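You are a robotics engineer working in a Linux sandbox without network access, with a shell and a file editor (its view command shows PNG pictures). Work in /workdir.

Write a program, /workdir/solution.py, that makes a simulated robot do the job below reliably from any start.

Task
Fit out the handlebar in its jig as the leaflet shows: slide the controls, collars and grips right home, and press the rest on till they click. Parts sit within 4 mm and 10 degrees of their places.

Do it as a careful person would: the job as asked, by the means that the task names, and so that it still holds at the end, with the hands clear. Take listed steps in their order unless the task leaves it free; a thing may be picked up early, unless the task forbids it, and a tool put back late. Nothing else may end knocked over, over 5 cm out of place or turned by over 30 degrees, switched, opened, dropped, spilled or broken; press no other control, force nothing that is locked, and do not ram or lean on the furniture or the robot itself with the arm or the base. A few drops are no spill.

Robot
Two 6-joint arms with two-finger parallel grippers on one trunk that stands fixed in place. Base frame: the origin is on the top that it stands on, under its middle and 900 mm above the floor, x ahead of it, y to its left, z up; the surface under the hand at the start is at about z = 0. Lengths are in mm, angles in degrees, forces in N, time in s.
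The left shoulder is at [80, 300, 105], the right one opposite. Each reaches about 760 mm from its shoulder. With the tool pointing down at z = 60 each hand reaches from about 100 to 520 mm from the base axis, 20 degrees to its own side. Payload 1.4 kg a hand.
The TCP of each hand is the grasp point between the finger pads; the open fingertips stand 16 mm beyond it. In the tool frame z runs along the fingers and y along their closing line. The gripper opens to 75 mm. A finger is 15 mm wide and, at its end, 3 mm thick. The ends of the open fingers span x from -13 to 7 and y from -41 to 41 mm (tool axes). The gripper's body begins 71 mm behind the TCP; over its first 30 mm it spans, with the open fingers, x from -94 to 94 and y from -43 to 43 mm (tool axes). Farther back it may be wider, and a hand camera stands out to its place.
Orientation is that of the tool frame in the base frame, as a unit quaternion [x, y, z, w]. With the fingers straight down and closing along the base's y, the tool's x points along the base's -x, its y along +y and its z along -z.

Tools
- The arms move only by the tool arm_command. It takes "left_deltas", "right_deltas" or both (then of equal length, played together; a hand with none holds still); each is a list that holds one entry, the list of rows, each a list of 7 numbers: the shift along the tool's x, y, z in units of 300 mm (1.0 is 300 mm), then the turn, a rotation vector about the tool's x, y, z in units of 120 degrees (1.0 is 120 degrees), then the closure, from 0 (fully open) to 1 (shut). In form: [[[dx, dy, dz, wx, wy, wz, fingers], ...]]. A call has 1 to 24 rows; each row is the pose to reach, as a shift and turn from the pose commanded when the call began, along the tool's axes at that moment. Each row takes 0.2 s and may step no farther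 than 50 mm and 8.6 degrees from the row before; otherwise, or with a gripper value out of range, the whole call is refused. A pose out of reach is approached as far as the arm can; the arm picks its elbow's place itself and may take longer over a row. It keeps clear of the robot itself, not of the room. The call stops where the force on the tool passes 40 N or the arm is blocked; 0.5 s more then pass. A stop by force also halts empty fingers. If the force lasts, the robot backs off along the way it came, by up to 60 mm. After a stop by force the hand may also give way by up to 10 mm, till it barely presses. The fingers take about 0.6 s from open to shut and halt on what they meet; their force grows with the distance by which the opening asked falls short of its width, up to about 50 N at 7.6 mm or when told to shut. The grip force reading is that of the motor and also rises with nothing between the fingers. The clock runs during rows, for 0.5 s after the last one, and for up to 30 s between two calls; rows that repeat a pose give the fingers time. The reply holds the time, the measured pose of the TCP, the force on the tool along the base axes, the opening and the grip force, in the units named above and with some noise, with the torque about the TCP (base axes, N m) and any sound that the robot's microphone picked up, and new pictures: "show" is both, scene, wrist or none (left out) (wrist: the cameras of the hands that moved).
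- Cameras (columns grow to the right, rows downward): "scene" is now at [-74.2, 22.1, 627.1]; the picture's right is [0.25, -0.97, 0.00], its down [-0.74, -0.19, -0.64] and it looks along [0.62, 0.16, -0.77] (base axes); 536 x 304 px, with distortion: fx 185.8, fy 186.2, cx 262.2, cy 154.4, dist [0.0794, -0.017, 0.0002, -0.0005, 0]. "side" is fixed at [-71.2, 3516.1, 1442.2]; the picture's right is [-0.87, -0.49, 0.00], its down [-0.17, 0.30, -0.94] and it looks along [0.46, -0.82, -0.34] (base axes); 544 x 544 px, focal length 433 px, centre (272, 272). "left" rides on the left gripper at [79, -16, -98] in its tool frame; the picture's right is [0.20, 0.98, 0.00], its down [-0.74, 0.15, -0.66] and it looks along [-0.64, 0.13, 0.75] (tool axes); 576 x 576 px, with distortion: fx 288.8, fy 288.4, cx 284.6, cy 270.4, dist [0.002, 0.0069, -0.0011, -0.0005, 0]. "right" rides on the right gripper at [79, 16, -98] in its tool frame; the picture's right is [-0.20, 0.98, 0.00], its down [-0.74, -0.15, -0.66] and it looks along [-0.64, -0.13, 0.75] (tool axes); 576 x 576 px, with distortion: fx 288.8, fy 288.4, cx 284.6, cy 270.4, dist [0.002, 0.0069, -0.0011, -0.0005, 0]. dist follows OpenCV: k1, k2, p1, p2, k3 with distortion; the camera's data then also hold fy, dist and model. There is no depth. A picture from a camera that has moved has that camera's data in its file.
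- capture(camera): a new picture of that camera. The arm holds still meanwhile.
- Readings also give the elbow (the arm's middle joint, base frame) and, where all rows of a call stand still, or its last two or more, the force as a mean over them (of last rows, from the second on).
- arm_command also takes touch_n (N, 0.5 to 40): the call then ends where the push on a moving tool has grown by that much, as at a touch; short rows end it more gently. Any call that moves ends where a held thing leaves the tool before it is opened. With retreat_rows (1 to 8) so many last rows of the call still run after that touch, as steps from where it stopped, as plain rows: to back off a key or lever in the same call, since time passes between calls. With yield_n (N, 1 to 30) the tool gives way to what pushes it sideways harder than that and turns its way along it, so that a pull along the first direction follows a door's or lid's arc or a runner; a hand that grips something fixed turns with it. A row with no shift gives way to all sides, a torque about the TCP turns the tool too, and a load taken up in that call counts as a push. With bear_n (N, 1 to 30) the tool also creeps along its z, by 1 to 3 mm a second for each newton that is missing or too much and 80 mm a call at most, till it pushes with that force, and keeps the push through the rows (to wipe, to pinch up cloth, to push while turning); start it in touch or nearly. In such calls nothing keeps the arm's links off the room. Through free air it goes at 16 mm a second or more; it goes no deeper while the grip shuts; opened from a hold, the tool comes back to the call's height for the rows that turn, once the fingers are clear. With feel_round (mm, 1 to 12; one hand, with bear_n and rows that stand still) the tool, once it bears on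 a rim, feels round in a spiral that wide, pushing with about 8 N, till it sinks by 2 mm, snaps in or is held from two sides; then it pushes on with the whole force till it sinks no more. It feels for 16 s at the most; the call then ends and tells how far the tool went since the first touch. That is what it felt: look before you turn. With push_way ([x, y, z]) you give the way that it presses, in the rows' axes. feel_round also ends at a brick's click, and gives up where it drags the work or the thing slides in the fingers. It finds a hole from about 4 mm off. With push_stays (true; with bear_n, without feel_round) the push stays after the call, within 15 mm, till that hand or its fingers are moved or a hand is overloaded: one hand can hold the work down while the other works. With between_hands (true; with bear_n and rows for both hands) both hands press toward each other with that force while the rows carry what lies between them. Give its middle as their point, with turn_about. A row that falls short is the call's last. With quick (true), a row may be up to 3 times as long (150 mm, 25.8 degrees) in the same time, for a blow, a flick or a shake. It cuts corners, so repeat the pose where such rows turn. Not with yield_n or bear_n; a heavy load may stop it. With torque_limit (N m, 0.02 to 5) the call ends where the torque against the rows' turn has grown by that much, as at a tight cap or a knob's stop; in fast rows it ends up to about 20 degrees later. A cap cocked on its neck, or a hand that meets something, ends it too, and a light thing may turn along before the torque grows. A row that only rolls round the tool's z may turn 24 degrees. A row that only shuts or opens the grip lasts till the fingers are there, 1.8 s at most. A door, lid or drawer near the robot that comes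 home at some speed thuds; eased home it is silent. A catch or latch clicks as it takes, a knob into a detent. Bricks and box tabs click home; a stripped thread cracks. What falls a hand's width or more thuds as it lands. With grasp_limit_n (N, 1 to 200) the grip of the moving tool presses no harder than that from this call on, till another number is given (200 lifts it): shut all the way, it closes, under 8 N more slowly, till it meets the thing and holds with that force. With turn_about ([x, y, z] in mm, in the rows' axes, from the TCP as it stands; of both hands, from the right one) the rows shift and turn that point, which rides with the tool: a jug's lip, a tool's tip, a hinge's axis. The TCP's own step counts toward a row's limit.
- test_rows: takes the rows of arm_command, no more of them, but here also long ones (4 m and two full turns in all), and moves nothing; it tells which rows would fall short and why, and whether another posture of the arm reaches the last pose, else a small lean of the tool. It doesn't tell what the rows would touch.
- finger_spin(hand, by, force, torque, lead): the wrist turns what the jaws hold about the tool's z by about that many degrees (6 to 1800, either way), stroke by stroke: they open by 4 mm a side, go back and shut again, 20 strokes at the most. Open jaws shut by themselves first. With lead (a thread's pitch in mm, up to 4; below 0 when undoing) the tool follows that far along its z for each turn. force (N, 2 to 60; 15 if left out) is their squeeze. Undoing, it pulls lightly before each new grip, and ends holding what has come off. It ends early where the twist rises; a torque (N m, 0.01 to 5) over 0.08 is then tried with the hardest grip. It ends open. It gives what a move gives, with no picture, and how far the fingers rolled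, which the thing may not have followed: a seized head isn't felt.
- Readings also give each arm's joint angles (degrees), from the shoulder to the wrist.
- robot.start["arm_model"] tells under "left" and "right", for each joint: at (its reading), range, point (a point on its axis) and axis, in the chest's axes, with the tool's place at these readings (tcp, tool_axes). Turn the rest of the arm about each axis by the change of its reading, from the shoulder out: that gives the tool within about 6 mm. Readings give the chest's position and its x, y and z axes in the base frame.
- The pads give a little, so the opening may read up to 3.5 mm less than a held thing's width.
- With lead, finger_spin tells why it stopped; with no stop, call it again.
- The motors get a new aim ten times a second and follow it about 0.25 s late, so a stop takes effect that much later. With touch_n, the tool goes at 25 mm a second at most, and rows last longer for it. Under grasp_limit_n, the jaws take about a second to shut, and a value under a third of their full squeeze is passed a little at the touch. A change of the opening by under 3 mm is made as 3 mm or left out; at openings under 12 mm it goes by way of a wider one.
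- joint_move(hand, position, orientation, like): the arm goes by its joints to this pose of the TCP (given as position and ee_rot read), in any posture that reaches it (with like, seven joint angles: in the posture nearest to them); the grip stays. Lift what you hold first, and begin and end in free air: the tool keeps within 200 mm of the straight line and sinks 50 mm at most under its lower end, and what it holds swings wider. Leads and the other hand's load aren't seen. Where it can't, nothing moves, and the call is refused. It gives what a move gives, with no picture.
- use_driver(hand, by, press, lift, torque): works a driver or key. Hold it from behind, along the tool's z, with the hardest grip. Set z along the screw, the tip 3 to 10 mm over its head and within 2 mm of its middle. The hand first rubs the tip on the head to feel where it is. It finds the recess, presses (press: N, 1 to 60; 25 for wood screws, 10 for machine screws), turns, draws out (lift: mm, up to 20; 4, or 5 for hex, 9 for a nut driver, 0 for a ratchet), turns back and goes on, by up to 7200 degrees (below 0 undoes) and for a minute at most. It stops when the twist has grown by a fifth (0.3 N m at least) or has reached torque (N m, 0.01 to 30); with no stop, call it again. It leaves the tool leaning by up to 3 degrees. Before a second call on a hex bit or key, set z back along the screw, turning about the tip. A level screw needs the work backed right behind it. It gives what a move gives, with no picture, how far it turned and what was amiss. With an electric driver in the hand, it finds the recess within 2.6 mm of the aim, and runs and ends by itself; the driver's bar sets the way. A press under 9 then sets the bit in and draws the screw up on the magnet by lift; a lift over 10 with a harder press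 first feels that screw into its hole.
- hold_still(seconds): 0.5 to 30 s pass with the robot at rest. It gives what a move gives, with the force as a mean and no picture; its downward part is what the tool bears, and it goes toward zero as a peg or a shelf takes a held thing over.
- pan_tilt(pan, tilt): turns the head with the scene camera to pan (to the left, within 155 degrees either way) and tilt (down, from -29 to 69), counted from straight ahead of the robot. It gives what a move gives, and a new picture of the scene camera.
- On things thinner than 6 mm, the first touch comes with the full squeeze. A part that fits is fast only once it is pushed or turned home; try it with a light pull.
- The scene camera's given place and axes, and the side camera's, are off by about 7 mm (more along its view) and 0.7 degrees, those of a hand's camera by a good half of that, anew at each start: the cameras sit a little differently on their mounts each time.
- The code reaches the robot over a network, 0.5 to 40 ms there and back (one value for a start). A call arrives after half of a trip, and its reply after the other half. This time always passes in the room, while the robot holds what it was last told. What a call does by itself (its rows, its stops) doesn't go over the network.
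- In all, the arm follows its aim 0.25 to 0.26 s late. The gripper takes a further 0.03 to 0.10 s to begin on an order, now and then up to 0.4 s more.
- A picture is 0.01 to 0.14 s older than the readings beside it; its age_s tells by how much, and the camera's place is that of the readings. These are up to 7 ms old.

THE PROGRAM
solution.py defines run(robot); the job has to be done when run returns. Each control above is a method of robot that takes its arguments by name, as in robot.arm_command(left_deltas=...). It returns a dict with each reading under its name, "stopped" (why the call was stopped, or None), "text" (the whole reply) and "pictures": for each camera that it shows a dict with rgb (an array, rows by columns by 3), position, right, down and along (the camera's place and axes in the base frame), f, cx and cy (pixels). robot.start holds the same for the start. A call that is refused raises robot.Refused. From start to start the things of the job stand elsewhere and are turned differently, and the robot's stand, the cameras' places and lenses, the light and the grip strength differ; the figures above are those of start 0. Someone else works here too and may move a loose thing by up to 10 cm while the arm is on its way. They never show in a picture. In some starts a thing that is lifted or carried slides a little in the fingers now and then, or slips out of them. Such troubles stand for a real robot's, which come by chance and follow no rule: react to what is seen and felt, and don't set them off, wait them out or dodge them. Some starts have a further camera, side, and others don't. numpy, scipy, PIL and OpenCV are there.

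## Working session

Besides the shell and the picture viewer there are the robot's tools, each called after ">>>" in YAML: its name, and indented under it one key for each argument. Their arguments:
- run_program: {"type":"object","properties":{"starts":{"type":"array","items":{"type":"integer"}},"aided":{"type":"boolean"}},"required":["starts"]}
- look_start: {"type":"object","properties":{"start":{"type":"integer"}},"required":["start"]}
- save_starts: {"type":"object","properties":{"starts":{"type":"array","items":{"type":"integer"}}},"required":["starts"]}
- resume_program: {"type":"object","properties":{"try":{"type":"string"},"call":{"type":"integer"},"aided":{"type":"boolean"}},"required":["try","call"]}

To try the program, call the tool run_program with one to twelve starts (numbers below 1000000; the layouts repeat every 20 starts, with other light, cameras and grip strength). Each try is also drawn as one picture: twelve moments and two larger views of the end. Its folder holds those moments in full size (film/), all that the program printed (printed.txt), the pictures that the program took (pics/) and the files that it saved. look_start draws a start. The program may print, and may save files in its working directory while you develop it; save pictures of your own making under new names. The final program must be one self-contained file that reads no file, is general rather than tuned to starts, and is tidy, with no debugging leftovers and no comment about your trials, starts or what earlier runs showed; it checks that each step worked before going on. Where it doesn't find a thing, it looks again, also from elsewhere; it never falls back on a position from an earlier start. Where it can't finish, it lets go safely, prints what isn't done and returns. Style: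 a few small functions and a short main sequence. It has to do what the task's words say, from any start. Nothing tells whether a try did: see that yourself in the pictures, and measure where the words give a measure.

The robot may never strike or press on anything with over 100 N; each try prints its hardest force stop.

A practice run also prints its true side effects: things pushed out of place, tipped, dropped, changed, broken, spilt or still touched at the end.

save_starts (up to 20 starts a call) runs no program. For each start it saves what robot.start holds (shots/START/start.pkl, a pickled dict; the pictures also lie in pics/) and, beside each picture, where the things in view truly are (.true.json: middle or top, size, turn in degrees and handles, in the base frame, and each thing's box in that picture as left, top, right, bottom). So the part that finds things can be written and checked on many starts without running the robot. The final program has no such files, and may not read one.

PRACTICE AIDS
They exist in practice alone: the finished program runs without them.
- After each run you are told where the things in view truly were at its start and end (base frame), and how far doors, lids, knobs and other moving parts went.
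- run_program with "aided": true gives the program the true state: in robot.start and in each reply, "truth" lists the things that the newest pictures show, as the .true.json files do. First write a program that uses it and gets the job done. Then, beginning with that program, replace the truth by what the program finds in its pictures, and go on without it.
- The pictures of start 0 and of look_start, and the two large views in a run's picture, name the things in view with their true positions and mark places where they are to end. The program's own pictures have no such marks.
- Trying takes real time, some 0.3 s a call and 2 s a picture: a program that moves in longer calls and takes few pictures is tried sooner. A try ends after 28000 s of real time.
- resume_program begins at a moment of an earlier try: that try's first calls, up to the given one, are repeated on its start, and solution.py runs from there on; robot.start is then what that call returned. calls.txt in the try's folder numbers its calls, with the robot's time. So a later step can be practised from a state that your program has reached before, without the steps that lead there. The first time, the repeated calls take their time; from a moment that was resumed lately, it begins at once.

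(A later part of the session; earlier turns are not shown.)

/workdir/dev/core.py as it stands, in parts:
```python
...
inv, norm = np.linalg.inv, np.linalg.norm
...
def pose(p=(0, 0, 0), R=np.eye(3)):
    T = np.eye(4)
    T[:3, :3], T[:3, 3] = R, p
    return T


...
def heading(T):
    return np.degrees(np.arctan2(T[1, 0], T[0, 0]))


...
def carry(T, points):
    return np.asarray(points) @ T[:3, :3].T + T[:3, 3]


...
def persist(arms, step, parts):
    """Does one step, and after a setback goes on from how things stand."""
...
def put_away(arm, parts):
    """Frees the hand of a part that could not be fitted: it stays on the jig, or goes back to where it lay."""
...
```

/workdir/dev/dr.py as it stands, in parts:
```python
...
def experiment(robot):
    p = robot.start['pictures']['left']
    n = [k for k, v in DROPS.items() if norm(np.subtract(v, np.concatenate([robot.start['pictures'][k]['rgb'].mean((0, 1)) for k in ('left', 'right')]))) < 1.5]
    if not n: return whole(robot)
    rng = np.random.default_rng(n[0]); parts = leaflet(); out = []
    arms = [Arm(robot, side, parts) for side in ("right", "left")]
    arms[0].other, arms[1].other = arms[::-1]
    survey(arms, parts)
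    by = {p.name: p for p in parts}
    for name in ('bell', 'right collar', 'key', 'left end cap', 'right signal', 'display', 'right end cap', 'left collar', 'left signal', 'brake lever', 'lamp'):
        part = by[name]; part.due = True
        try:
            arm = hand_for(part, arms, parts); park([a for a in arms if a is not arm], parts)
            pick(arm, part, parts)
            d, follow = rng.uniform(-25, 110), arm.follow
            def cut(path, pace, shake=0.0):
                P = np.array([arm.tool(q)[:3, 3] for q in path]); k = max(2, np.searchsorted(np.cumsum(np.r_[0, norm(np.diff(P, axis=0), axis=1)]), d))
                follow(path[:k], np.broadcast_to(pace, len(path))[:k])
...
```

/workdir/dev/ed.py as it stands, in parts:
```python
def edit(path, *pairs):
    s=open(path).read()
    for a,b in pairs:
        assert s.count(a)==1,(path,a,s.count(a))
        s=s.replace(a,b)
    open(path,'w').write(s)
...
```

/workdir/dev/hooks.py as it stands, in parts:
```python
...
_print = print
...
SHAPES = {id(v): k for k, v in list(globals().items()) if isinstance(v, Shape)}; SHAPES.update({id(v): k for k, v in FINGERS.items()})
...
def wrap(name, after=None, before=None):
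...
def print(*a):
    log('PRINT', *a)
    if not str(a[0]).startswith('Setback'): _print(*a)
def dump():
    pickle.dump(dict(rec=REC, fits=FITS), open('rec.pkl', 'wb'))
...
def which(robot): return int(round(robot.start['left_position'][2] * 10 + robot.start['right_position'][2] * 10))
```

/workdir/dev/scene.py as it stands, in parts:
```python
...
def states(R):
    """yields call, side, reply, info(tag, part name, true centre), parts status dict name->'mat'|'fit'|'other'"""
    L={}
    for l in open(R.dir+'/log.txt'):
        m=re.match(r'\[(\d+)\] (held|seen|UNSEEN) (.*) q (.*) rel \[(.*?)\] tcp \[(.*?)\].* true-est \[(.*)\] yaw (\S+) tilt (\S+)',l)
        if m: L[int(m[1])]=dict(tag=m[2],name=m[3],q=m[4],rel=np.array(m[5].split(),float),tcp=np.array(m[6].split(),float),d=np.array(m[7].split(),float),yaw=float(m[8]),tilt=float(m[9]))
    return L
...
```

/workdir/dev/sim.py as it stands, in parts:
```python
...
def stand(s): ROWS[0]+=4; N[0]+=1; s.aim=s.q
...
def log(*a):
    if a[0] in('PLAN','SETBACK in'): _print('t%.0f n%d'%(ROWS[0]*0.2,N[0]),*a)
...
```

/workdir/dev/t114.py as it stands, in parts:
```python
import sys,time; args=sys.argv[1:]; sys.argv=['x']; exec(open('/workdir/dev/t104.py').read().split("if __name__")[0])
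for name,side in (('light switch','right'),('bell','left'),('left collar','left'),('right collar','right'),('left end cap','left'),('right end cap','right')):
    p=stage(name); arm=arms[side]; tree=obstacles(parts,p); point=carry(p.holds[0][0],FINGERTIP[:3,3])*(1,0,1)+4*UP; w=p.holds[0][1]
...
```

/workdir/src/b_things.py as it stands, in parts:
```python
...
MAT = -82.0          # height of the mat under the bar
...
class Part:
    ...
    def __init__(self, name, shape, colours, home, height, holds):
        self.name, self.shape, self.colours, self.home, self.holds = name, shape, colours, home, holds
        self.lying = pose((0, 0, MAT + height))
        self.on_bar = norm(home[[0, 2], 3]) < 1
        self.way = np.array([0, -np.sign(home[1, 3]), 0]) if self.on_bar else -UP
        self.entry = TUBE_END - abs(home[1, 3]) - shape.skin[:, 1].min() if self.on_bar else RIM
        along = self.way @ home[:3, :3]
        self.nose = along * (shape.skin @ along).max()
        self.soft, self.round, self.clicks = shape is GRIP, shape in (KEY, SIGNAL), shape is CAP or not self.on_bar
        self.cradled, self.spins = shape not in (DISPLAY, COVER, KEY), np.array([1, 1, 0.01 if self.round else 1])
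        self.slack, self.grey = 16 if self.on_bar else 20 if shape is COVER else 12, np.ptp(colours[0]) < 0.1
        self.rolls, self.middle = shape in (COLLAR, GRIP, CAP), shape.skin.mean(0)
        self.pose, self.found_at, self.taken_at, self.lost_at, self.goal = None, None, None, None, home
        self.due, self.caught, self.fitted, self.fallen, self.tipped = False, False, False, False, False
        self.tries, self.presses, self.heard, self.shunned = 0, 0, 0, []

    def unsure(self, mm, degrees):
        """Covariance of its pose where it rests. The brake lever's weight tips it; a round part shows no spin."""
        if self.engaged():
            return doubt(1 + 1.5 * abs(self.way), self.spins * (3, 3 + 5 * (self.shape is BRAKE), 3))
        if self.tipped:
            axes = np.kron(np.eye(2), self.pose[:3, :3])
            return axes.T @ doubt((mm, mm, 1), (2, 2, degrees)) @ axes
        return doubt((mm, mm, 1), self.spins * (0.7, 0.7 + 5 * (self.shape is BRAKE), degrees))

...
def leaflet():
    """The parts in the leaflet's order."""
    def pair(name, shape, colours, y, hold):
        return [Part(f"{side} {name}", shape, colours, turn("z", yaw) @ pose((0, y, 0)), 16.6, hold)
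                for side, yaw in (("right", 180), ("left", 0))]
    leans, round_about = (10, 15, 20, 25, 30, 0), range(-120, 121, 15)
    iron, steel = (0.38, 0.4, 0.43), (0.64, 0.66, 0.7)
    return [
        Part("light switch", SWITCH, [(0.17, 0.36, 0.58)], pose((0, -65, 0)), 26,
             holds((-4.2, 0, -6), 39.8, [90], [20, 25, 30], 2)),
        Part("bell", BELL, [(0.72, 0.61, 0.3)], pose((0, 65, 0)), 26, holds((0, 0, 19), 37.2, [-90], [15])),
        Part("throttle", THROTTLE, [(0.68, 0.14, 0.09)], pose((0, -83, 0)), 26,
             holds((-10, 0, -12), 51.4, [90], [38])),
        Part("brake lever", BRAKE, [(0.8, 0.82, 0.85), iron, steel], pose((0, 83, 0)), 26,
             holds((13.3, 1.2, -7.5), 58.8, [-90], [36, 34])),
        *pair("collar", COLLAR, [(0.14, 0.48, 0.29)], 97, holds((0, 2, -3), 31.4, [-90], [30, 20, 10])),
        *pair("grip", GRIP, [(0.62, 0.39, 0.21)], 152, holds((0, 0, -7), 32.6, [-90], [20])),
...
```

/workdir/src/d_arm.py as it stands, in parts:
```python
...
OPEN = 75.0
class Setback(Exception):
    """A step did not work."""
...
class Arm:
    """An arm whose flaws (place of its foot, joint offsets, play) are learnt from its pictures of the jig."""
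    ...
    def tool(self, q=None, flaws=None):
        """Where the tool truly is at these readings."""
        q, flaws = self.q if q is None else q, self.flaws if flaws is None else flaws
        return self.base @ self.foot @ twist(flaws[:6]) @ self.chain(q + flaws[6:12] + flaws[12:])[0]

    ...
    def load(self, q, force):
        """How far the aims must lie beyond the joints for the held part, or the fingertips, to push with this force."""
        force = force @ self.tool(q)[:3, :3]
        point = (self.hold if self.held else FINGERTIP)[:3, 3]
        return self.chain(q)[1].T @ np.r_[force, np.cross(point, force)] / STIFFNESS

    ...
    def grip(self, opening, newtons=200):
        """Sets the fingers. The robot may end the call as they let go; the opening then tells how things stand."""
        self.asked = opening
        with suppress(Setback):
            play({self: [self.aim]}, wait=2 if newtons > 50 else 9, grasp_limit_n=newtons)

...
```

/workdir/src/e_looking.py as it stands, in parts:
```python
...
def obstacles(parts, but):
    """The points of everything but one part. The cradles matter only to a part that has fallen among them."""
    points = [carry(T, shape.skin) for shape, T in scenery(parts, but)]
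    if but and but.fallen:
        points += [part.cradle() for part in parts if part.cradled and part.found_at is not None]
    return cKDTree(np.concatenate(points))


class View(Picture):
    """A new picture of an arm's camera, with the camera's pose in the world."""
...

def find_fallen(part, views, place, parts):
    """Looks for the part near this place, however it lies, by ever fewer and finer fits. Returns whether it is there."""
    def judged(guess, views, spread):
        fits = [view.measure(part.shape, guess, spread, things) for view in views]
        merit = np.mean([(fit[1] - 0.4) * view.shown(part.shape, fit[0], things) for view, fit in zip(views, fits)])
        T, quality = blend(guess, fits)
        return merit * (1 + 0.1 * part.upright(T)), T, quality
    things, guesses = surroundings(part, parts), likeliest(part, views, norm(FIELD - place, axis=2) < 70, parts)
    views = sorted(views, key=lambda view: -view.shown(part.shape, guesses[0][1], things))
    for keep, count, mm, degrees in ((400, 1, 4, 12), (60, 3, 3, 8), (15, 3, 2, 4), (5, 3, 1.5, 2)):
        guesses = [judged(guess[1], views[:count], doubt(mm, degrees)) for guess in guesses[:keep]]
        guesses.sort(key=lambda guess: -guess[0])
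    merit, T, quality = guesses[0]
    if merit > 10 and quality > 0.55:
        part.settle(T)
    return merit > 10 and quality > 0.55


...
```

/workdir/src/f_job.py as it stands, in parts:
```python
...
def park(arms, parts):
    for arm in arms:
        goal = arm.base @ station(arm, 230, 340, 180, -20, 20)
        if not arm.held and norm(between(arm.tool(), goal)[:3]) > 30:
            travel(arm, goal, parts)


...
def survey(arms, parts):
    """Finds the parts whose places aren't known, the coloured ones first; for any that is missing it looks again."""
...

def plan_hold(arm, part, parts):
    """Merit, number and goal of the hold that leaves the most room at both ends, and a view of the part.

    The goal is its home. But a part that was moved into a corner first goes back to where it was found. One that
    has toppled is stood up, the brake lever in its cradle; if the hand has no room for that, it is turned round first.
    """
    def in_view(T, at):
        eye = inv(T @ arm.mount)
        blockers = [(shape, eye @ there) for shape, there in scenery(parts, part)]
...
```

```bash
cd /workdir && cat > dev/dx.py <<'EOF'
def truths(part):
    key = part.name.split()[-1]
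    return [t for t in LAST['r'].get('truth') or [] if key in t['name'] and (key not in ('grip', 'display') or t['name'].split()[-1] == key) and 'holder' not in t['name']]
def near_truth(part, T):
    sk = carry(T, part.shape.skin); mid = (sk.min(0) + sk.max(0)) / 2
    c = sorted(truths(part), key=lambda t: norm(np.array(t['centre']) - [250, 70, 94] - mid))
    return f"est {mid + [250, 70, 94]} tilt {np.degrees(np.arccos(np.clip(T[2, 2], -1, 1))):.0f} yaw {heading(T):.0f} | true {[(t['centre'], t['size'], t['yaw'], t['tilt']) for t in c[:1]]}"
def timed(name, after):
    f = globals()[name]
    def g(*a, **k):
        t = time.process_time(); out = f(*a, **k); after(time.process_time() - t, out, *a); return out
    globals()[name] = g
FALLS = []
def after_find(t, out, part, views, place, parts):
    LAST['finding'] = False
    log('FALLEN', part.name, 'found' if out else 'NOT', 'cpu %.0f' % t, 'views', len(views), 'place', place + [250, 70], 'tipped', part.tipped, near_truth(part, part.pose if out else pose((*place, MAT))))
    FALLS.append(dict(name=part.name, place=place, pose=part.pose, truth=truths(part), known={q.name: q.pose for q in parts}, found={q.name: q.found_at for q in parts}, fitted=[q.name for q in parts if q.fitted],
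                      views=[(v.call, v.camera, [(SHAPES[id(s)], T) for s, T in v.hand]) for v in views]))
    pickle.dump(FALLS, open('falls.pkl', 'wb'))
wrap('find_fallen', None, lambda *a: LAST.update(finding=True)); timed('find_fallen', after_find)
wrap('search', None, lambda *a: log('>> search'))
STATES = []
def after_plan(t, out, arm, part, parts):
    if part.fallen:
        log('FPLAN', part.name, arm.side, 'cpu %.0f' % t, 'merit %.4f' % out[0], 'rank', out[1], 'of', len(part.holds), 'home' if out[2] is part.home else 'goal %s tilt %.0f' % (out[2][:3, 3] + [250, 70, 94], np.degrees(np.arccos(np.clip(out[2][2, 2], -1, 1)))), 'tipped', part.tipped)
        STATES.append(dict(call=CALL[0], name=part.name, side=arm.side, base=arm.base, flaws=arm.flaws, mount=arm.mount, parts={q.name: {k: v for k, v in vars(q).items() if k in ('pose', 'found_at', 'taken_at', 'due', 'caught', 'fitted', 'fallen', 'tipped')} for q in parts}))
        pickle.dump(STATES, open('states.pkl', 'wb'))
timed('plan_hold', after_plan)
_vinit = View.__init__
def vinit(s, arm): _vinit(s, arm); s.call = CALL[0]
View.__init__ = vinit
TODO = {}
_follow = Arm.follow
def follow(arm, path, pace, shake=0.0):
    part = arm.held
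    if not (part and part.name in TODO): return _follow(arm, path, pace, shake)
    P = np.array([arm.tool(q)[:3, 3] for q in [arm.q] + list(path)]); way = np.cumsum(norm(np.diff(P, axis=0), axis=1))
    if way[-1] < TODO[part.name]:
        TODO[part.name] -= way[-1]
        return _follow(arm, path, pace, shake)
    k = max(2, np.searchsorted(way, TODO.pop(part.name)) + 1)
    _follow(arm, path[:k], np.broadcast_to(pace, len(path))[:k])
    log('DROP', part.name, 'from', (arm.tool() @ arm.hold)[:3, 3] + [250, 70, 94])
    arm.grip(OPEN); arm.stand(); arm.grip(0)
    raise Setback('dropped on purpose')
Arm.follow = follow
EXTRA = ['left collar', 'right collar', 'light switch', 'right signal', 'key', 'left signal', 'lamp', 'display', 'left collar']
def chosen(rng): return ['bell', 'brake lever', EXTRA[rng.integers(len(EXTRA))]]
def experiment(robot):
    rng = np.random.default_rng(which(robot)); parts = leaflet()
    arms = [Arm(robot, side, parts) for side in ("right", "left")]
    arms[0].other, arms[1].other = arms[::-1]
    survey(arms, parts)
    names = chosen(rng)
    TODO.update({name: rng.uniform(15, 130) for name in names}); log('TODO', TODO)
    for part in parts:
        if part.name not in names: continue
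        part.due = True
        try:
            persist(arms, [part], parts); _print('OK', part.name)
        except Setback as e:
            log('SKIP', part.name, e); _print('FAILED', part.name, e)
            for a in arms:
                with suppress(Setback): put_away(a, parts)
    park(arms, parts)
EOF
python - <<'EOF'
exec(open('/workdir/dev/ed.py').read())
edit('/workdir/src/e_looking.py',('''"""Looks for the part near this place, however it lies, by ever fewer and finer fits. Returns whether it is there."""''','''"""Whether the part is near this place, however it lies; it is looked for by ever fewer and finer fits."""'''))
EOF
./mk.sh dx && awk 'length>120' src/*.py | head; cat dev/sim.py | head -60
```

```text
# offline kinematic stand-in: perfect arm, no pictures; checks planning only.  usage: sim.py exp [start]
import pickle,time,sys,os
os.chdir('/tmp')
exec(open('/workdir/dev/core.py').read())
class R:
    start=pickle.load(open('/workdir/shots/%s/start.pkl'%(sys.argv[2] if len(sys.argv)>2 else 0),'rb')); Refused=Exception
_course=Arm.course; ROWS=[0]; N=[0]
def course(s,path,pace,force=np.zeros(3),shake=0):
    c=_course(s,path,pace,force,shake); s.next=np.array(path[-1]); P=[s.chain(a)[0] for a in [s.aim,*c]]; ROWS[0]+=len(c)+5; N[0]+=1+len(c)//22
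    st=np.array([between(A,B) for A,B in zip(P,P[1:])]); assert norm(st[:,:3],axis=1).max()<50 and norm(st[:,3:],axis=1).max()<0.15,st
    m=np.degrees(np.minimum(c-s.limits[:,0],s.limits[:,1]-c).min(0))
    if m.min()<0.1: print('   AT LIMIT',m,force)
    if norm(force)==36 and VERB: print('   36N load deg',np.degrees(s.load(s.next,force)),'margin',m)
    if np.ndim(pace) and VERB: print('   travel',s.side,len(c),'rows top',max(s.tool(q)[2,3] for q in path).round(),'to',s.tool(s.next)[:3,3],round(s.leeway(s.tool(s.next))))
    s.f=norm(force); return c
Arm.course=course; VERB='-v' in sys.argv
def play(courses,wait=0,**o):
    for a,c in courses.items():
        a.aim=c[-1]; a.q=getattr(a,'next',a.q); a.opening=a.asked or max(a.width-1.5,0)
        if a.work and getattr(a,'f',0)>=30 and ('-p' not in sys.argv or not a.width): a.work.heard=1
class View:
    def __init__(s,arm): ROWS[0]+=4; N[0]+=1; s.camera=arm.tool()@arm.mount
    def measure(s,shape,guess,*a): return guess,1
    def shown(s,*a): return 1
def stand(s): ROWS[0]+=4; N[0]+=1; s.aim=s.q
Arm.stand=stand
def see_jig(*a): pass
def has_caught(*a): return True
def find_jig(arm,view): arm.base=pose((-250,-70,TABLE)); arm.located=True
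def find(p,*a): p.pose=pose(np.r_[np.subtract(KNOWN[p.name],(250,70)),0],p.home[:3,:3])@p.lying; return True
exec(open('/workdir/dev/hooks.py').read()); exec(open(f'/workdir/dev/{sys.argv[1]}.py').read())
def log(*a):
    if a[0] in('PLAN','SETBACK in'): _print('t%.0f n%d'%(ROWS[0]*0.2,N[0]),*a)
t0=time.time(); experiment(R); print('sim s',ROWS[0]*0.2,'calls',N[0],'cpu',time.time()-t0)
```

>>> run_program:
  starts: [148,149,150]
  aided: true

```text
start 148: the program ran to its end; ended at 358 s after 145 calls; force stops 0; side effects: none; picture: runs/039_start148/film.png
truly, at the start (base frame, mm): brass bell middle [374.0, 212.0, 42.0], turned -90.0 degrees; hand brake lever middle [309.0, 340.0, 33.0], turned -90.0 degrees; light switch middle [381.0, 102.0, 35.0], turned -90.0 degrees; thumb throttle middle [310.0, -200.0, 33.0], turned -90.0 degrees; grip collar middle [240.0, 308.0, 28.0], turned 162.0 degrees; ribbed grip middle [382.0, 358.0, 28.0], turned 180.0 degrees; grip collar middle [240.0, -204.0, 28.0], turned -5.0 degrees; ribbed grip middle [382.0, -254.0, 28.0], turned -180.0 degrees; bar end cap middle [240.0, 356.0, 28.0], turned 174.0 degrees; bar end cap middle [240.0, -252.0, 28.0], turned 174.0 degrees; speed display middle [378.0, 158.0, 19.0], turned -90.0 degrees; display cover middle [308.0, -276.0, 21.0], turned -90.0 degrees; power key middle [360.0, -174.0, 20.0], turned -90.0 degrees; front lamp middle [379.0, 267.0, 32.0], turned -90.0 degrees; turn signal middle [336.0, -142.0, 24.0], turned -90.0 degrees; turn signal middle [388.0, -142.0, 24.0], turned -90.0 degrees
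truly, at the end (base frame, mm): brass bell middle [403.0, 211.0, 36.0], turned -95.0 degrees; hand brake lever middle [309.0, 339.0, 43.0], turned -84.0 degrees; light switch middle [381.0, 102.0, 35.0], turned -90.0 degrees; thumb throttle middle [310.0, -200.0, 33.0], turned -90.0 degrees; grip collar middle [240.0, 308.0, 28.0], turned 0.0 degrees; ribbed grip middle [382.0, 358.0, 28.0], turned 180.0 degrees; grip collar middle [250.0, 0.0, 93.0], turned 0.0 degrees; ribbed grip middle [382.0, -254.0, 29.0], turned -180.0 degrees; bar end cap middle [240.0, 356.0, 28.0], turned 3.0 degrees; bar end cap middle [240.0, -252.0, 28.0], turned 170.0 degrees; speed display middle [378.0, 158.0, 19.0], turned -90.0 degrees; display cover middle [308.0, -276.0, 21.0], turned -90.0 degrees; power key middle [360.0, -174.0, 20.0], turned -90.0 degrees; front lamp middle [378.0, 267.0, 32.0], turned -90.0 degrees; turn signal middle [336.0, -142.0, 24.0], turned -90.0 degrees; turn signal middle [388.0, -142.0, 24.0], turned -90.0 degrees
FAILED bell there is no room to take the bell
FAILED brake lever there is no room to take the brake lever
OK right collar

start 149: the program ran to its end; ended at 493 s after 178 calls; force stops 0; side effects: none; picture: runs/039_start149/film.png
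truly, at the start (base frame, mm): brass bell middle [374.0, 212.0, 42.0], turned -90.0 degrees; hand brake lever middle [309.0, 340.0, 33.0], turned -90.0 degrees; light switch middle [381.0, 102.0, 35.0], turned -90.0 degrees; thumb throttle middle [310.0, -200.0, 33.0], turned -90.0 degrees; grip collar middle [240.0, 308.0, 28.0], turned 162.0 degrees; ribbed grip middle [382.0, 358.0, 28.0], turned 180.0 degrees; ribbed grip middle [382.0, -254.0, 28.0], turned -180.0 degrees; bar end cap middle [240.0, 356.0, 28.0], turned 174.0 degrees; speed display middle [378.0, 158.0, 19.0], turned -90.0 degrees; display cover middle [308.0, -276.0, 21.0], turned -90.0 degrees; power key middle [360.0, -174.0, 20.0], turned -90.0 degrees; front lamp middle [379.0, 267.0, 32.0], turned -90.0 degrees; turn signal middle [336.0, -142.0, 24.0], turned -90.0 degrees; turn signal middle [388.0, -142.0, 24.0], turned -90.0 degrees; crimp press sliding table middle [540.0, -360.0, 38.0], slid to 120.0 (shut 0.0, open 120.0); wheel hub bearing middle [320.0, -470.0, 41.0], slid to 0.0 (shut 0.0, open 7.0)
truly, at the end (base frame, mm): hand brake lever middle [313.0, 335.0, 41.0], turned -88.0 degrees; light switch middle [381.0, 102.0, 35.0], turned -90.0 degrees; thumb throttle middle [310.0, -200.0, 33.0], turned -90.0 degrees; grip collar middle [240.0, 308.0, 28.0], turned 180.0 degrees; ribbed grip middle [382.0, 358.0, 28.0], turned 180.0 degrees; grip collar middle [240.0, -204.0, 28.0], turned 0.0 degrees; ribbed grip middle [382.0, -254.0, 29.0], turned -180.0 degrees; bar end cap middle [240.0, 356.0, 28.0], turned 178.0 degrees; bar end cap middle [240.0, -252.0, 28.0], turned 3.0 degrees; speed display middle [378.0, 158.0, 19.0], turned -90.0 degrees; display cover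 middle [308.0, -276.0, 21.0], turned -90.0 degrees; front lamp middle [378.0, 267.0, 32.0], turned -90.0 degrees; turn signal middle [336.0, -142.0, 24.0], turned -90.0 degrees; turn signal middle [388.0, -142.0, 24.0], turned -90.0 degrees; wheel hub bearing middle [320.0, -470.0, 41.0], slid to 0.0 (shut 0.0, open 7.0); wheel hub middle [320.0, -470.0, 19.0], turned 0.0 degrees
truly, parts that move: crimp press sliding table slides from 0 (shut) to 120 (open) mm: 120 at the start, 120 to 120 on the way, 120 at the end; wheel hub bearing slides from 0 (shut) to 7 (open) mm: 0 at the start, 0 to 0 on the way, 0 at the end; programmer start button slides from 0 (shut) to 3 (open) mm: -0 at the start, -0 to -0 on the way, -0 at the end; programmer speed limit dial turns from 0 (shut) to 120 (open) degrees: 0 at the start, 0 to 0 on the way, 0 at the end; service bench left top drawer slides from 0 (shut) to 368 (open) mm: 0 at the start, 0 to 0 on the way, 0 at the end; load tester load button slides from 0 (shut) to 3 (open) mm: -0 at the start, -0 to -0 on the way, -0 at the end
OK bell
FAILED brake lever there is no room to take the brake lever
OK key

start 150: the program ran to its end; ended at 556 s after 206 calls; force stops 0; side effects: none; picture: runs/039_start150/film.png
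truly, at the start (base frame, mm): brass bell middle [374.0, 212.0, 42.0], turned -90.0 degrees; hand brake lever middle [309.0, 340.0, 33.0], turned -90.0 degrees; light switch middle [381.0, 102.0, 35.0], turned -90.0 degrees; thumb throttle middle [310.0, -200.0, 33.0], turned -90.0 degrees; grip collar middle [240.0, 308.0, 28.0], turned 162.0 degrees; ribbed grip middle [382.0, 358.0, 28.0], turned 180.0 degrees; ribbed grip middle [382.0, -254.0, 28.0], turned -180.0 degrees; bar end cap middle [240.0, 356.0, 28.0], turned 174.0 degrees; speed display middle [378.0, 158.0, 19.0], turned -90.0 degrees; display cover middle [308.0, -276.0, 21.0], turned -90.0 degrees; power key middle [360.0, -174.0, 20.0], turned -90.0 degrees; front lamp middle [379.0, 267.0, 32.0], turned -90.0 degrees; turn signal middle [336.0, -142.0, 24.0], turned -90.0 degrees; turn signal middle [388.0, -142.0, 24.0], turned -90.0 degrees; crimp press sliding table middle [540.0, -360.0, 38.0], slid to 120.0 (shut 0.0, open 120.0); wheel hub bearing middle [320.0, -470.0, 41.0], slid to 0.0 (shut 0.0, open 7.0)
truly, at the end (base frame, mm): brass bell middle [246.0, 135.0, 98.0], turned -90.0 degrees; hand brake lever middle [307.0, 338.0, 43.0], turned -87.0 degrees; light switch middle [381.0, 102.0, 35.0], turned -90.0 degrees; thumb throttle middle [310.0, -200.0, 33.0], turned -90.0 degrees; ribbed grip middle [382.0, 358.0, 28.0], turned 180.0 degrees; grip collar middle [240.0, -204.0, 28.0], turned -179.0 degrees; ribbed grip middle [382.0, -254.0, 29.0], turned -180.0 degrees; bar end cap middle [240.0, -252.0, 28.0], turned 175.0 degrees; display cover middle [308.0, -276.0, 21.0], turned -90.0 degrees; power key middle [360.0, -174.0, 20.0], turned -90.0 degrees; turn signal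 middle [336.0, -142.0, 24.0], turned -90.0 degrees; turn signal middle [380.0, -114.0, 22.0], turned -171.0 degrees; wheel hub bearing middle [320.0, -470.0, 41.0], slid to 0.0 (shut 0.0, open 7.0); wheel hub middle [320.0, -470.0, 19.0], turned 0.0 degrees; wheel hub bearing middle [260.0, -560.0, 41.0], slid to 0.0 (shut 0.0, open 7.0); wheel hub middle [260.0, -560.0, 19.0], turned 0.0 degrees
truly, parts that move: crimp press sliding table slides from 0 (shut) to 120 (open) mm: 120 at the start, 120 to 120 on the way, 120 at the end; wheel hub bearing slides from 0 (shut) to 7 (open) mm: 0 at the start, 0 to 0 on the way, 0 at the end; programmer start button slides from 0 (shut) to 3 (open) mm: -0 at the start, -0 to -0 on the way, -0 at the end; programmer speed limit dial turns from 0 (shut) to 120 (open) degrees: 0 at the start, 0 to 0 on the way, 0 at the end; service bench left top drawer slides from 0 (shut) to 368 (open) mm: 0 at the start, 0 to 0 on the way, 0 at the end; programmer pin clamp turns from 0 (shut) to 100 (open) degrees: 100 at the start, 100 to 100 on the way, 100 at the end
OK bell
FAILED brake lever there is no room to take the brake lever
FAILED right signal there is no room to take the right signal
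```

```bash
cd /workdir; for s in 148 149 150; do echo == $s; grep -E "TODO|DROP|FALLEN|FPLAN|SKIP|PRINT|END|Error|PLAN" runs/039_start$s/log.txt | cut -c1-250; done
```

```text
== 148
[24] TODO {'bell': 70.44902647472279, 'brake lever': 71.59873157502875, 'right collar': 106.92111413719476}
[24] PLAN bell left t 46.3 lean 15 yaw [-88, -90] 37.2 merit 0.37 
[32] DROP bell from [375.3 214.1 108.7]
[35] PRINT Setback: dropped on purpose.
[51] FALLEN bell found cpu 49 views 5 place [373.9 213.1] tipped True est [403.9 208.9  37.4] tilt 78 yaw -32 | true [([403.0, 211.0, 36.0], [38.0, 46.0, 61.0], -95.0, 78)]
[51] FPLAN bell left cpu 51 merit 0.0000 rank 0 of 1 home tipped True
[51] SKIP bell there is no room to take the bell
[58] PLAN brake lever left t 169.4 lean 36 yaw [-90, -90] 58.8 merit 0.00 
[68] DROP brake lever from [289.3 292.4 117.4]
[71] PRINT Setback: dropped on purpose.
[87] FALLEN brake lever found cpu 68 views 5 place [305.2 310.1] tipped True est [309.  336.8  35.5] tilt 39 yaw 19 | true [([309.0, 339.0, 43.0], [113.0, 69.0, 42.0], -84.0, 38)]
[87] FPLAN brake lever left cpu 27 merit 0.0000 rank 0 of 2 home tipped True
[87] SKIP brake lever there is no room to take the brake lever
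[94] PLAN right collar right t 266.5 lean 20 yaw [90, 90] 31.4 merit 0.46 
[125] PRINT Setback: the right collar is not home.
[128] PLAN right collar right t 327.1 lean 30 yaw [89, 90] 31.4 merit 0.25 
[145] END cpu 253.58327710199998 time 358.2
== 149
[24] TODO {'bell': 63.07641014969373, 'brake lever': 24.354311777801005, 'key': 82.72793801335202}
[24] PLAN bell left t 47.6 lean 15 yaw [-89, -90] 37.2 merit 0.70 
[34] DROP bell from [374.  214.9  96.2]
[37] PRINT Setback: dropped on purpose.
[53] FALLEN bell found cpu 50 views 5 place [372.8 214.4] tipped True est [369.4 212.7  49.4] tilt 0 yaw 1 | true [([369.0, 214.0, 49.0], [38.0, 46.0, 61.0], -90.0, 0)]
[53] PLAN bell left t 134.0 lean 15 yaw [-89, -90] 37.2 merit 0.70 
[53] FPLAN bell left cpu 17 merit 0.7009 rank 0 of 1 home tipped True
[78] PLAN brake lever left t 212.2 lean 36 yaw [-90, -90] 58.8 merit 0.00 
[84] DROP brake lever from [289.3 292.5  69.7]
[87] PRINT Setback: dropped on purpose.
[103] FALLEN brake lever found cpu 69 views 5 place [307.8 307.9] tipped True est [311.3 333.7  35.6] tilt 37 yaw 12 | true [([313.0, 335.0, 41.0], [113.0, 69.0, 42.0], -88.0, 36)]
[103] FPLAN brake lever left cpu 24 merit 0.0000 rank 0 of 2 home tipped True
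[103] SKIP brake lever there is no room to take the brake lever
[110] PLAN key right t 308.5 lean 10 yaw [15, 60] 13.6 merit 1.21 
[124] DROP key from [ 360.3 -177.9  101.5]
[127] PRINT Setback: dropped on purpose.
[143] FALLEN key found cpu 26 views 5 place [ 359.8 -176.9] tipped False est [ 360.1 -173.    20.8] tilt 2 yaw 167 | true [([360.0, -174.0, 20.0], [14.0, 14.0, 15.0], -90.0, 0)]
[143] FPLAN key right cpu 2 merit 1.2055 rank 12 of 68 home tipped False
[143] FPLAN key left cpu 1 merit 0.0081 rank 54 of 68 home tipped False
[143] PLAN key right t 381.8 lean 10 yaw [-133, 60] 13.6 merit 1.21 
[143] FPLAN key right cpu 2 merit 1.2055 rank 12 of 68 home tipped False
[178] END cpu 253.272179417 time 492.6
== 150
[24] TODO {'bell': 68.80078399299117, 'brake lever': 38.5178452369595, 'right signal': 86.82845437066032}
[24] PLAN bell left t 47.7 lean 15 yaw [-89, -90] 37.2 merit 0.70 
[34] PRINT Setback: the fingers missed the bell.
[56] PLAN bell left t 139.8 lean 15 yaw [-87, -90] 37.2 merit 0.09 
[64] DROP bell from [379.  213.2 107.2]
[67] PRINT Setback: dropped on purpose.
[83] FALLEN bell found cpu 49 views 5 place [378.7 212.4] tipped False est [373.5 212.2  42.6] tilt 1 yaw 0 | true [([374.0, 212.0, 42.0], [38.0, 46.0, 61.0], -90.0, 0)]
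[83] PLAN bell left t 198.4 lean 15 yaw [-90, -90] 37.2 merit 0.09 
[83] FPLAN bell left cpu 13 merit 0.0949 rank 0 of 1 home tipped False
[113] PLAN brake lever left t 288.9 lean 36 yaw [-90, -90] 58.8 merit 0.00 
[122] DROP brake lever from [289.4 292.2  74.8]
[125] PRINT Setback: dropped on purpose.
[141] FALLEN brake lever found cpu 67 views 5 place [306.4 308.9] tipped True est [307.9 336.4  36.5] tilt 38 yaw 14 | true [([307.0, 338.0, 43.0], [113.0, 69.0, 42.0], -87.0, 38)]
[141] FPLAN brake lever left cpu 27 merit 0.0000 rank 0 of 2 home tipped True
[141] SKIP brake lever there is no room to take the brake lever
[148] PLAN right signal left t 387.6 lean 30 yaw [-75, -75] 19.2 merit 0.96 
[162] PRINT Setback: the hand does not get to the right signal.
[166] PLAN right signal right t 440.2 lean 25 yaw [75, 75] 19.2 merit 0.88 
[181] DROP right signal from [ 385.5 -132.2   91.5]
[184] PRINT Setback: dropped on purpose.
[198] FALLEN right signal found cpu 26 views 4 place [ 386.4 -133.1] tipped True est [ 382.2 -115.1   21.8] tilt 85 yaw 175 | true [([380.0, -114.0, 22.0], [20.0, 20.0, 23.0], -171.0, 90)]
[198] FPLAN right signal right cpu 153 merit 0.0000 rank 0 of 85 home tipped True
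[198] FPLAN right signal left cpu 142 merit 0.0000 rank 0 of 85 home tipped True
[198] FPLAN right signal right cpu 146 merit 0.0000 rank 0 of 85 home tipped True
[198] SKIP right signal there is no room to take the right signal
[206] END cpu 701.3930401490001 time 555.5
```

```bash
cd /workdir && cat dev/rp.py | head -40; cat dev/t112.py; python - <<'EOF'
import pickle,numpy as np
np.set_printoptions(precision=2,suppress=True)
for s in (148,149,150):
    for st in pickle.load(open(f'/workdir/runs/039_start{s}/states.pkl','rb')):
        if st['name'] in('brake lever','bell'): print(s,st['call'],st['name']); print(st['parts'][st['name']]['pose'][:3])
    print([[v[0] for v in f['views']] for f in pickle.load(open(f'/workdir/runs/039_start{s}/falls.pkl','rb'))])
EOF
```

```text
# helpers for recorded runs: Run(name).shot(call) / .picture(call) / .fits ; CLI: rp.py out scale cols [-f] run:call[:x0,y0,x1,y1] ...
import pickle,sys,os,glob
exec(open('/workdir/dev/core.py').read()); np.set_printoptions(precision=1,suppress=True,linewidth=220)
def v6(T):
    v = between(np.eye(4), T); return np.r_[v[:3], np.degrees(v[3:])]
def shapes(g): return [((FINGERS[n] if n in FINGERS else globals()[n]),T) for n,T in g if n is not None]
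class Run:
    def __init__(s,name):
        s.dir=f'/workdir/runs/{name}'; d=pickle.load(open(s.dir+'/rec.pkl','rb')); s.rec,s.fits=d['rec'],d['fits']
        files=sorted((f for f in glob.glob(s.dir+'/pics/*.png') if not os.path.basename(f).startswith('000')),key=lambda f:(int(os.path.basename(f).split('_')[0]),f))
        calls=[(i+1,c) for i,(n,k,r) in enumerate(s.rec) for c in sorted(r.get('pictures') or {})]
        s.files=dict(zip(calls,files)); s.side={i:c for i,c in calls}
        if len(calls)!=len(files): print('pics',len(files),'calls',len(calls))
    def shot(s,call,side=None):
        side=side or s.side[call]; return dict(s.rec[call-1][2]['pictures'][side],rgb=cv2.imread(s.files[call,side])[...,::-1].copy())
    def picture(s,call,side=None): return Picture(s.shot(call,side))
def overlay(P,items,sc,box=None):
    x0,y0,x1,y1=box or (0,0,*P.size); im=cv2.resize(P.rgb[y0:y1,x0:x1,::-1],None,fx=sc,fy=sc,interpolation=cv2.INTER_CUBIC)
    for group,T,others,col in items:
        pts,_=P.visible(group,T,others)
        for u,v in (P.project(carry(T,pts))-(x0,y0)+0.5)*sc: cv2.circle(im,(int(u),int(v)),0 if sc<1.5 else 1,col,-1)
    return im[::-1,::-1].copy()
def sheet(out,ims,cols):
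    H=max(i.shape[0] for i in ims); W=max(i.shape[1] for i in ims); ims=[cv2.copyMakeBorder(i,0,H-i.shape[0],0,W-i.shape[1],0) for i in ims]
    while len(ims)%cols: ims.append(np.zeros_like(ims[0]))
    cv2.imwrite(out,np.vstack([np.hstack(ims[r:r+cols]) for r in range(0,len(ims),cols)]))
if __name__=='__main__':
    a=sys.argv[1:]; fit='-f' in a; a=[x for x in a if x!='-f']; runs={}; ims=[]; box=None
    for spec in a[3:]:
        p=spec.split(':')
        if p[0]: name=p[0]
        R=runs.get(name) or runs.setdefault(name,Run(name)); call=int(p[1])
        if len(p)>2: box=tuple(map(int,p[2].split(',')))
        items=[(shapes(f['group']),f['out'][0],shapes(f['others']),(0,255,255) if f['group'][0][0]=='JIG' else (255,0,255)) for f in R.fits if f['call']==call and fit]
        im=overlay(R.picture(call),items,float(a[1]),box); cv2.putText(im,f'{name[-2:]}:{call}',(3,14),0,0.5,(0,255,255),1); ims.append(im)
    sheet(a[0],ims,int(a[2]))
# Monte Carlo of the righting planner: t112.py n name...
import sys,time; args=sys.argv[1:]; sys.argv=['x']; exec(open('/workdir/dev/t104.py').read().split("if __name__")[0])
rng=np.random.default_rng(int(args[0])//100)
def rest(p):
    S=p.shape.skin-p.middle; u=unit(rng.normal(size=3)); h=lambda u:(-S@u).max()
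    for s in (0.05,)*150+(0.01,)*100:
        v=unit(u+s*rng.normal(size=3))
        if h(v)<h(u): u=v
    a=unit(np.cross(u,rng.normal(size=3))); R=np.array([a,np.cross(u,a),u])
    return R,h(u)
for name in args[1:]:
  ok=0
  for k in range(int(args[0])%100):
    p=stage(name)
    for q in parts: q.found_at=q.taken_at=pose(np.r_[np.subtract(KNOWN[q.name],(250,70)),0],q.home[:3,:3])@q.lying; q.fallen=q.tipped=False
    p.due=True; tree=obstacles(parts,p); end=p.before_home(p.entry+20)[:3,3]
    for _ in range(300):
        R,h=rest(p); s=max(rng.uniform(-0.3,0.9),0); xy=(p.found_at[:3,3]*(1-s)+end*s)[:2]+rng.normal(size=2)*15
        if p.shape is BRAKE: R=(turn('z',rng.normal()*15)@turn('y',rng.uniform(5,40))@turn('x',rng.uniform(-10,3)))[:3,:3]; h=(-(p.shape.skin-p.middle)@R[2]).max()+rng.uniform(0,4)*0; xy=xy*0.3+0.7*p.found_at[:2,3]+(R@p.middle)[:2]
        T=pose(np.r_[xy,MAT+h]-R@p.middle,R); P=carry(T,p.shape.skin)
        if tree.query(P)[0].min()>2.5 and before_leaflet(P).min()>0: break
    p.settle(T); t0=time.time()
    cand=[a for a in arms.values() if not p.on_bar or a.outward*p.home[1,3]>0]
    (m,rank,goal),arm=max(((plan_hold(a,p,parts),a) for a in cand),key=lambda x:x[0][0]); hold,w=p.choices()[rank]; tree=obstacles(parts,p)
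    def d(T): return 'yaw %d lean %d roll %d gap %.1f lee %.0f'%(np.degrees(np.arctan2(-T[0,1],T[1,1])),np.degrees(np.arctan2(-T[2,0],-T[2,2])),np.degrees(np.arcsin(T[2,1])),clearances(arm,[T],gape(w,p.slack),tree)[0],arm.leeway(T))
    print(name[:9],xy.round(),'up',(p.pose[2,:3]).round(1),'m %.4f'%m,*(['DIRECT' if goal is p.home else 'TURN' if norm(goal[2,:3]-p.pose[2,:3])<1e-3 else 'stand',d(p.pose@hold),'|',d(goal@hold),goal[:2,3]] if m else ['NONE']),'t %.0f'%(time.time()-t0),flush=True)
148 51 bell
[[  0.2    0.1    0.97 150.38]
 [ -0.12   0.99  -0.08 140.5 ]
 [ -0.97  -0.11   0.21 -63.2 ]]
148 87 brake lever
[[  0.8   -0.11   0.6   50.98]
 [  0.27   0.94  -0.19 218.23]
 [ -0.54   0.31   0.78 -52.81]]
[[42, 44, 46, 48, 50], [78, 80, 82, 84, 86]]
149 53 bell
[[  1.    -0.01  -0.   123.56]
 [  0.01   1.    -0.   142.7 ]
 [  0.     0.     1.   -49.04]]
149 103 brake lever
[[  0.83  -0.02   0.56  50.61]
 [  0.18   0.96  -0.23 216.15]
 [ -0.53   0.29   0.8  -52.95]]
[[44, 46, 48, 50, 52], [94, 96, 98, 100, 102], [134, 136, 138, 140, 142]]
150 83 bell
[[  1.    -0.     0.02 127.27]
 [  0.     1.     0.02 141.84]
 [ -0.02  -0.02   1.   -55.73]]
150 141 brake lever
[[  0.82  -0.05   0.57  47.95]
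 [  0.21   0.95  -0.22 218.5 ]
 [ -0.53   0.3    0.79 -51.94]]
[[74, 76, 78, 80, 82], [132, 134, 136, 138, 140], [191, 193, 195, 197]]
```

```bash
cd /workdir && export OMP_NUM_THREADS=1 OPENBLAS_NUM_THREADS=1 && python dev/rp.py /tmp/o.png 0.8 3 039_start148:78 :82 :86 :42 :46 :50 && cat dev/t104.py | head -20
```

```text
# clearances of candidate holds
import pickle,sys,os
exec(open('/workdir/dev/core.py').read())
np.set_printoptions(precision=1,suppress=True,linewidth=200)
KNOWN=eval(open('/workdir/dev/hooks.py').read().split('KNOWN = ')[1].split('}')[0]+'}')
class R: start=pickle.load(open('/workdir/shots/0/start.pkl','rb')); Refused=Exception
parts=leaflet(); arms={s:Arm(R,s,parts) for s in ('right','left')}
for a in arms.values(): a.base=pose((-250,-70,TABLE))
def stage(name):
    k=[p.name for p in parts].index(name)
    for i,p in enumerate(parts):
        p.pose=p.at_rest() if i<k else pose(np.r_[np.subtract(KNOWN[p.name],(250,70)),0],p.home[:3,:3])@p.lying
    return parts[k]
def detail(arm,T,op,tree):
    out=[]
    for sh,at in hand(op)+[(CAMERA,arm.mount)]:
        P=carry(T@at,sh.skin); out.append(min(tree.query(P)[0].min(),(P[:,2]-MAT).min(),before_leaflet(P).min()))
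    return np.array(out)
def show(name,side,hs,tag=''):
    p=stage(name); arm=arms[side]; tree=obstacles(parts,p)
```

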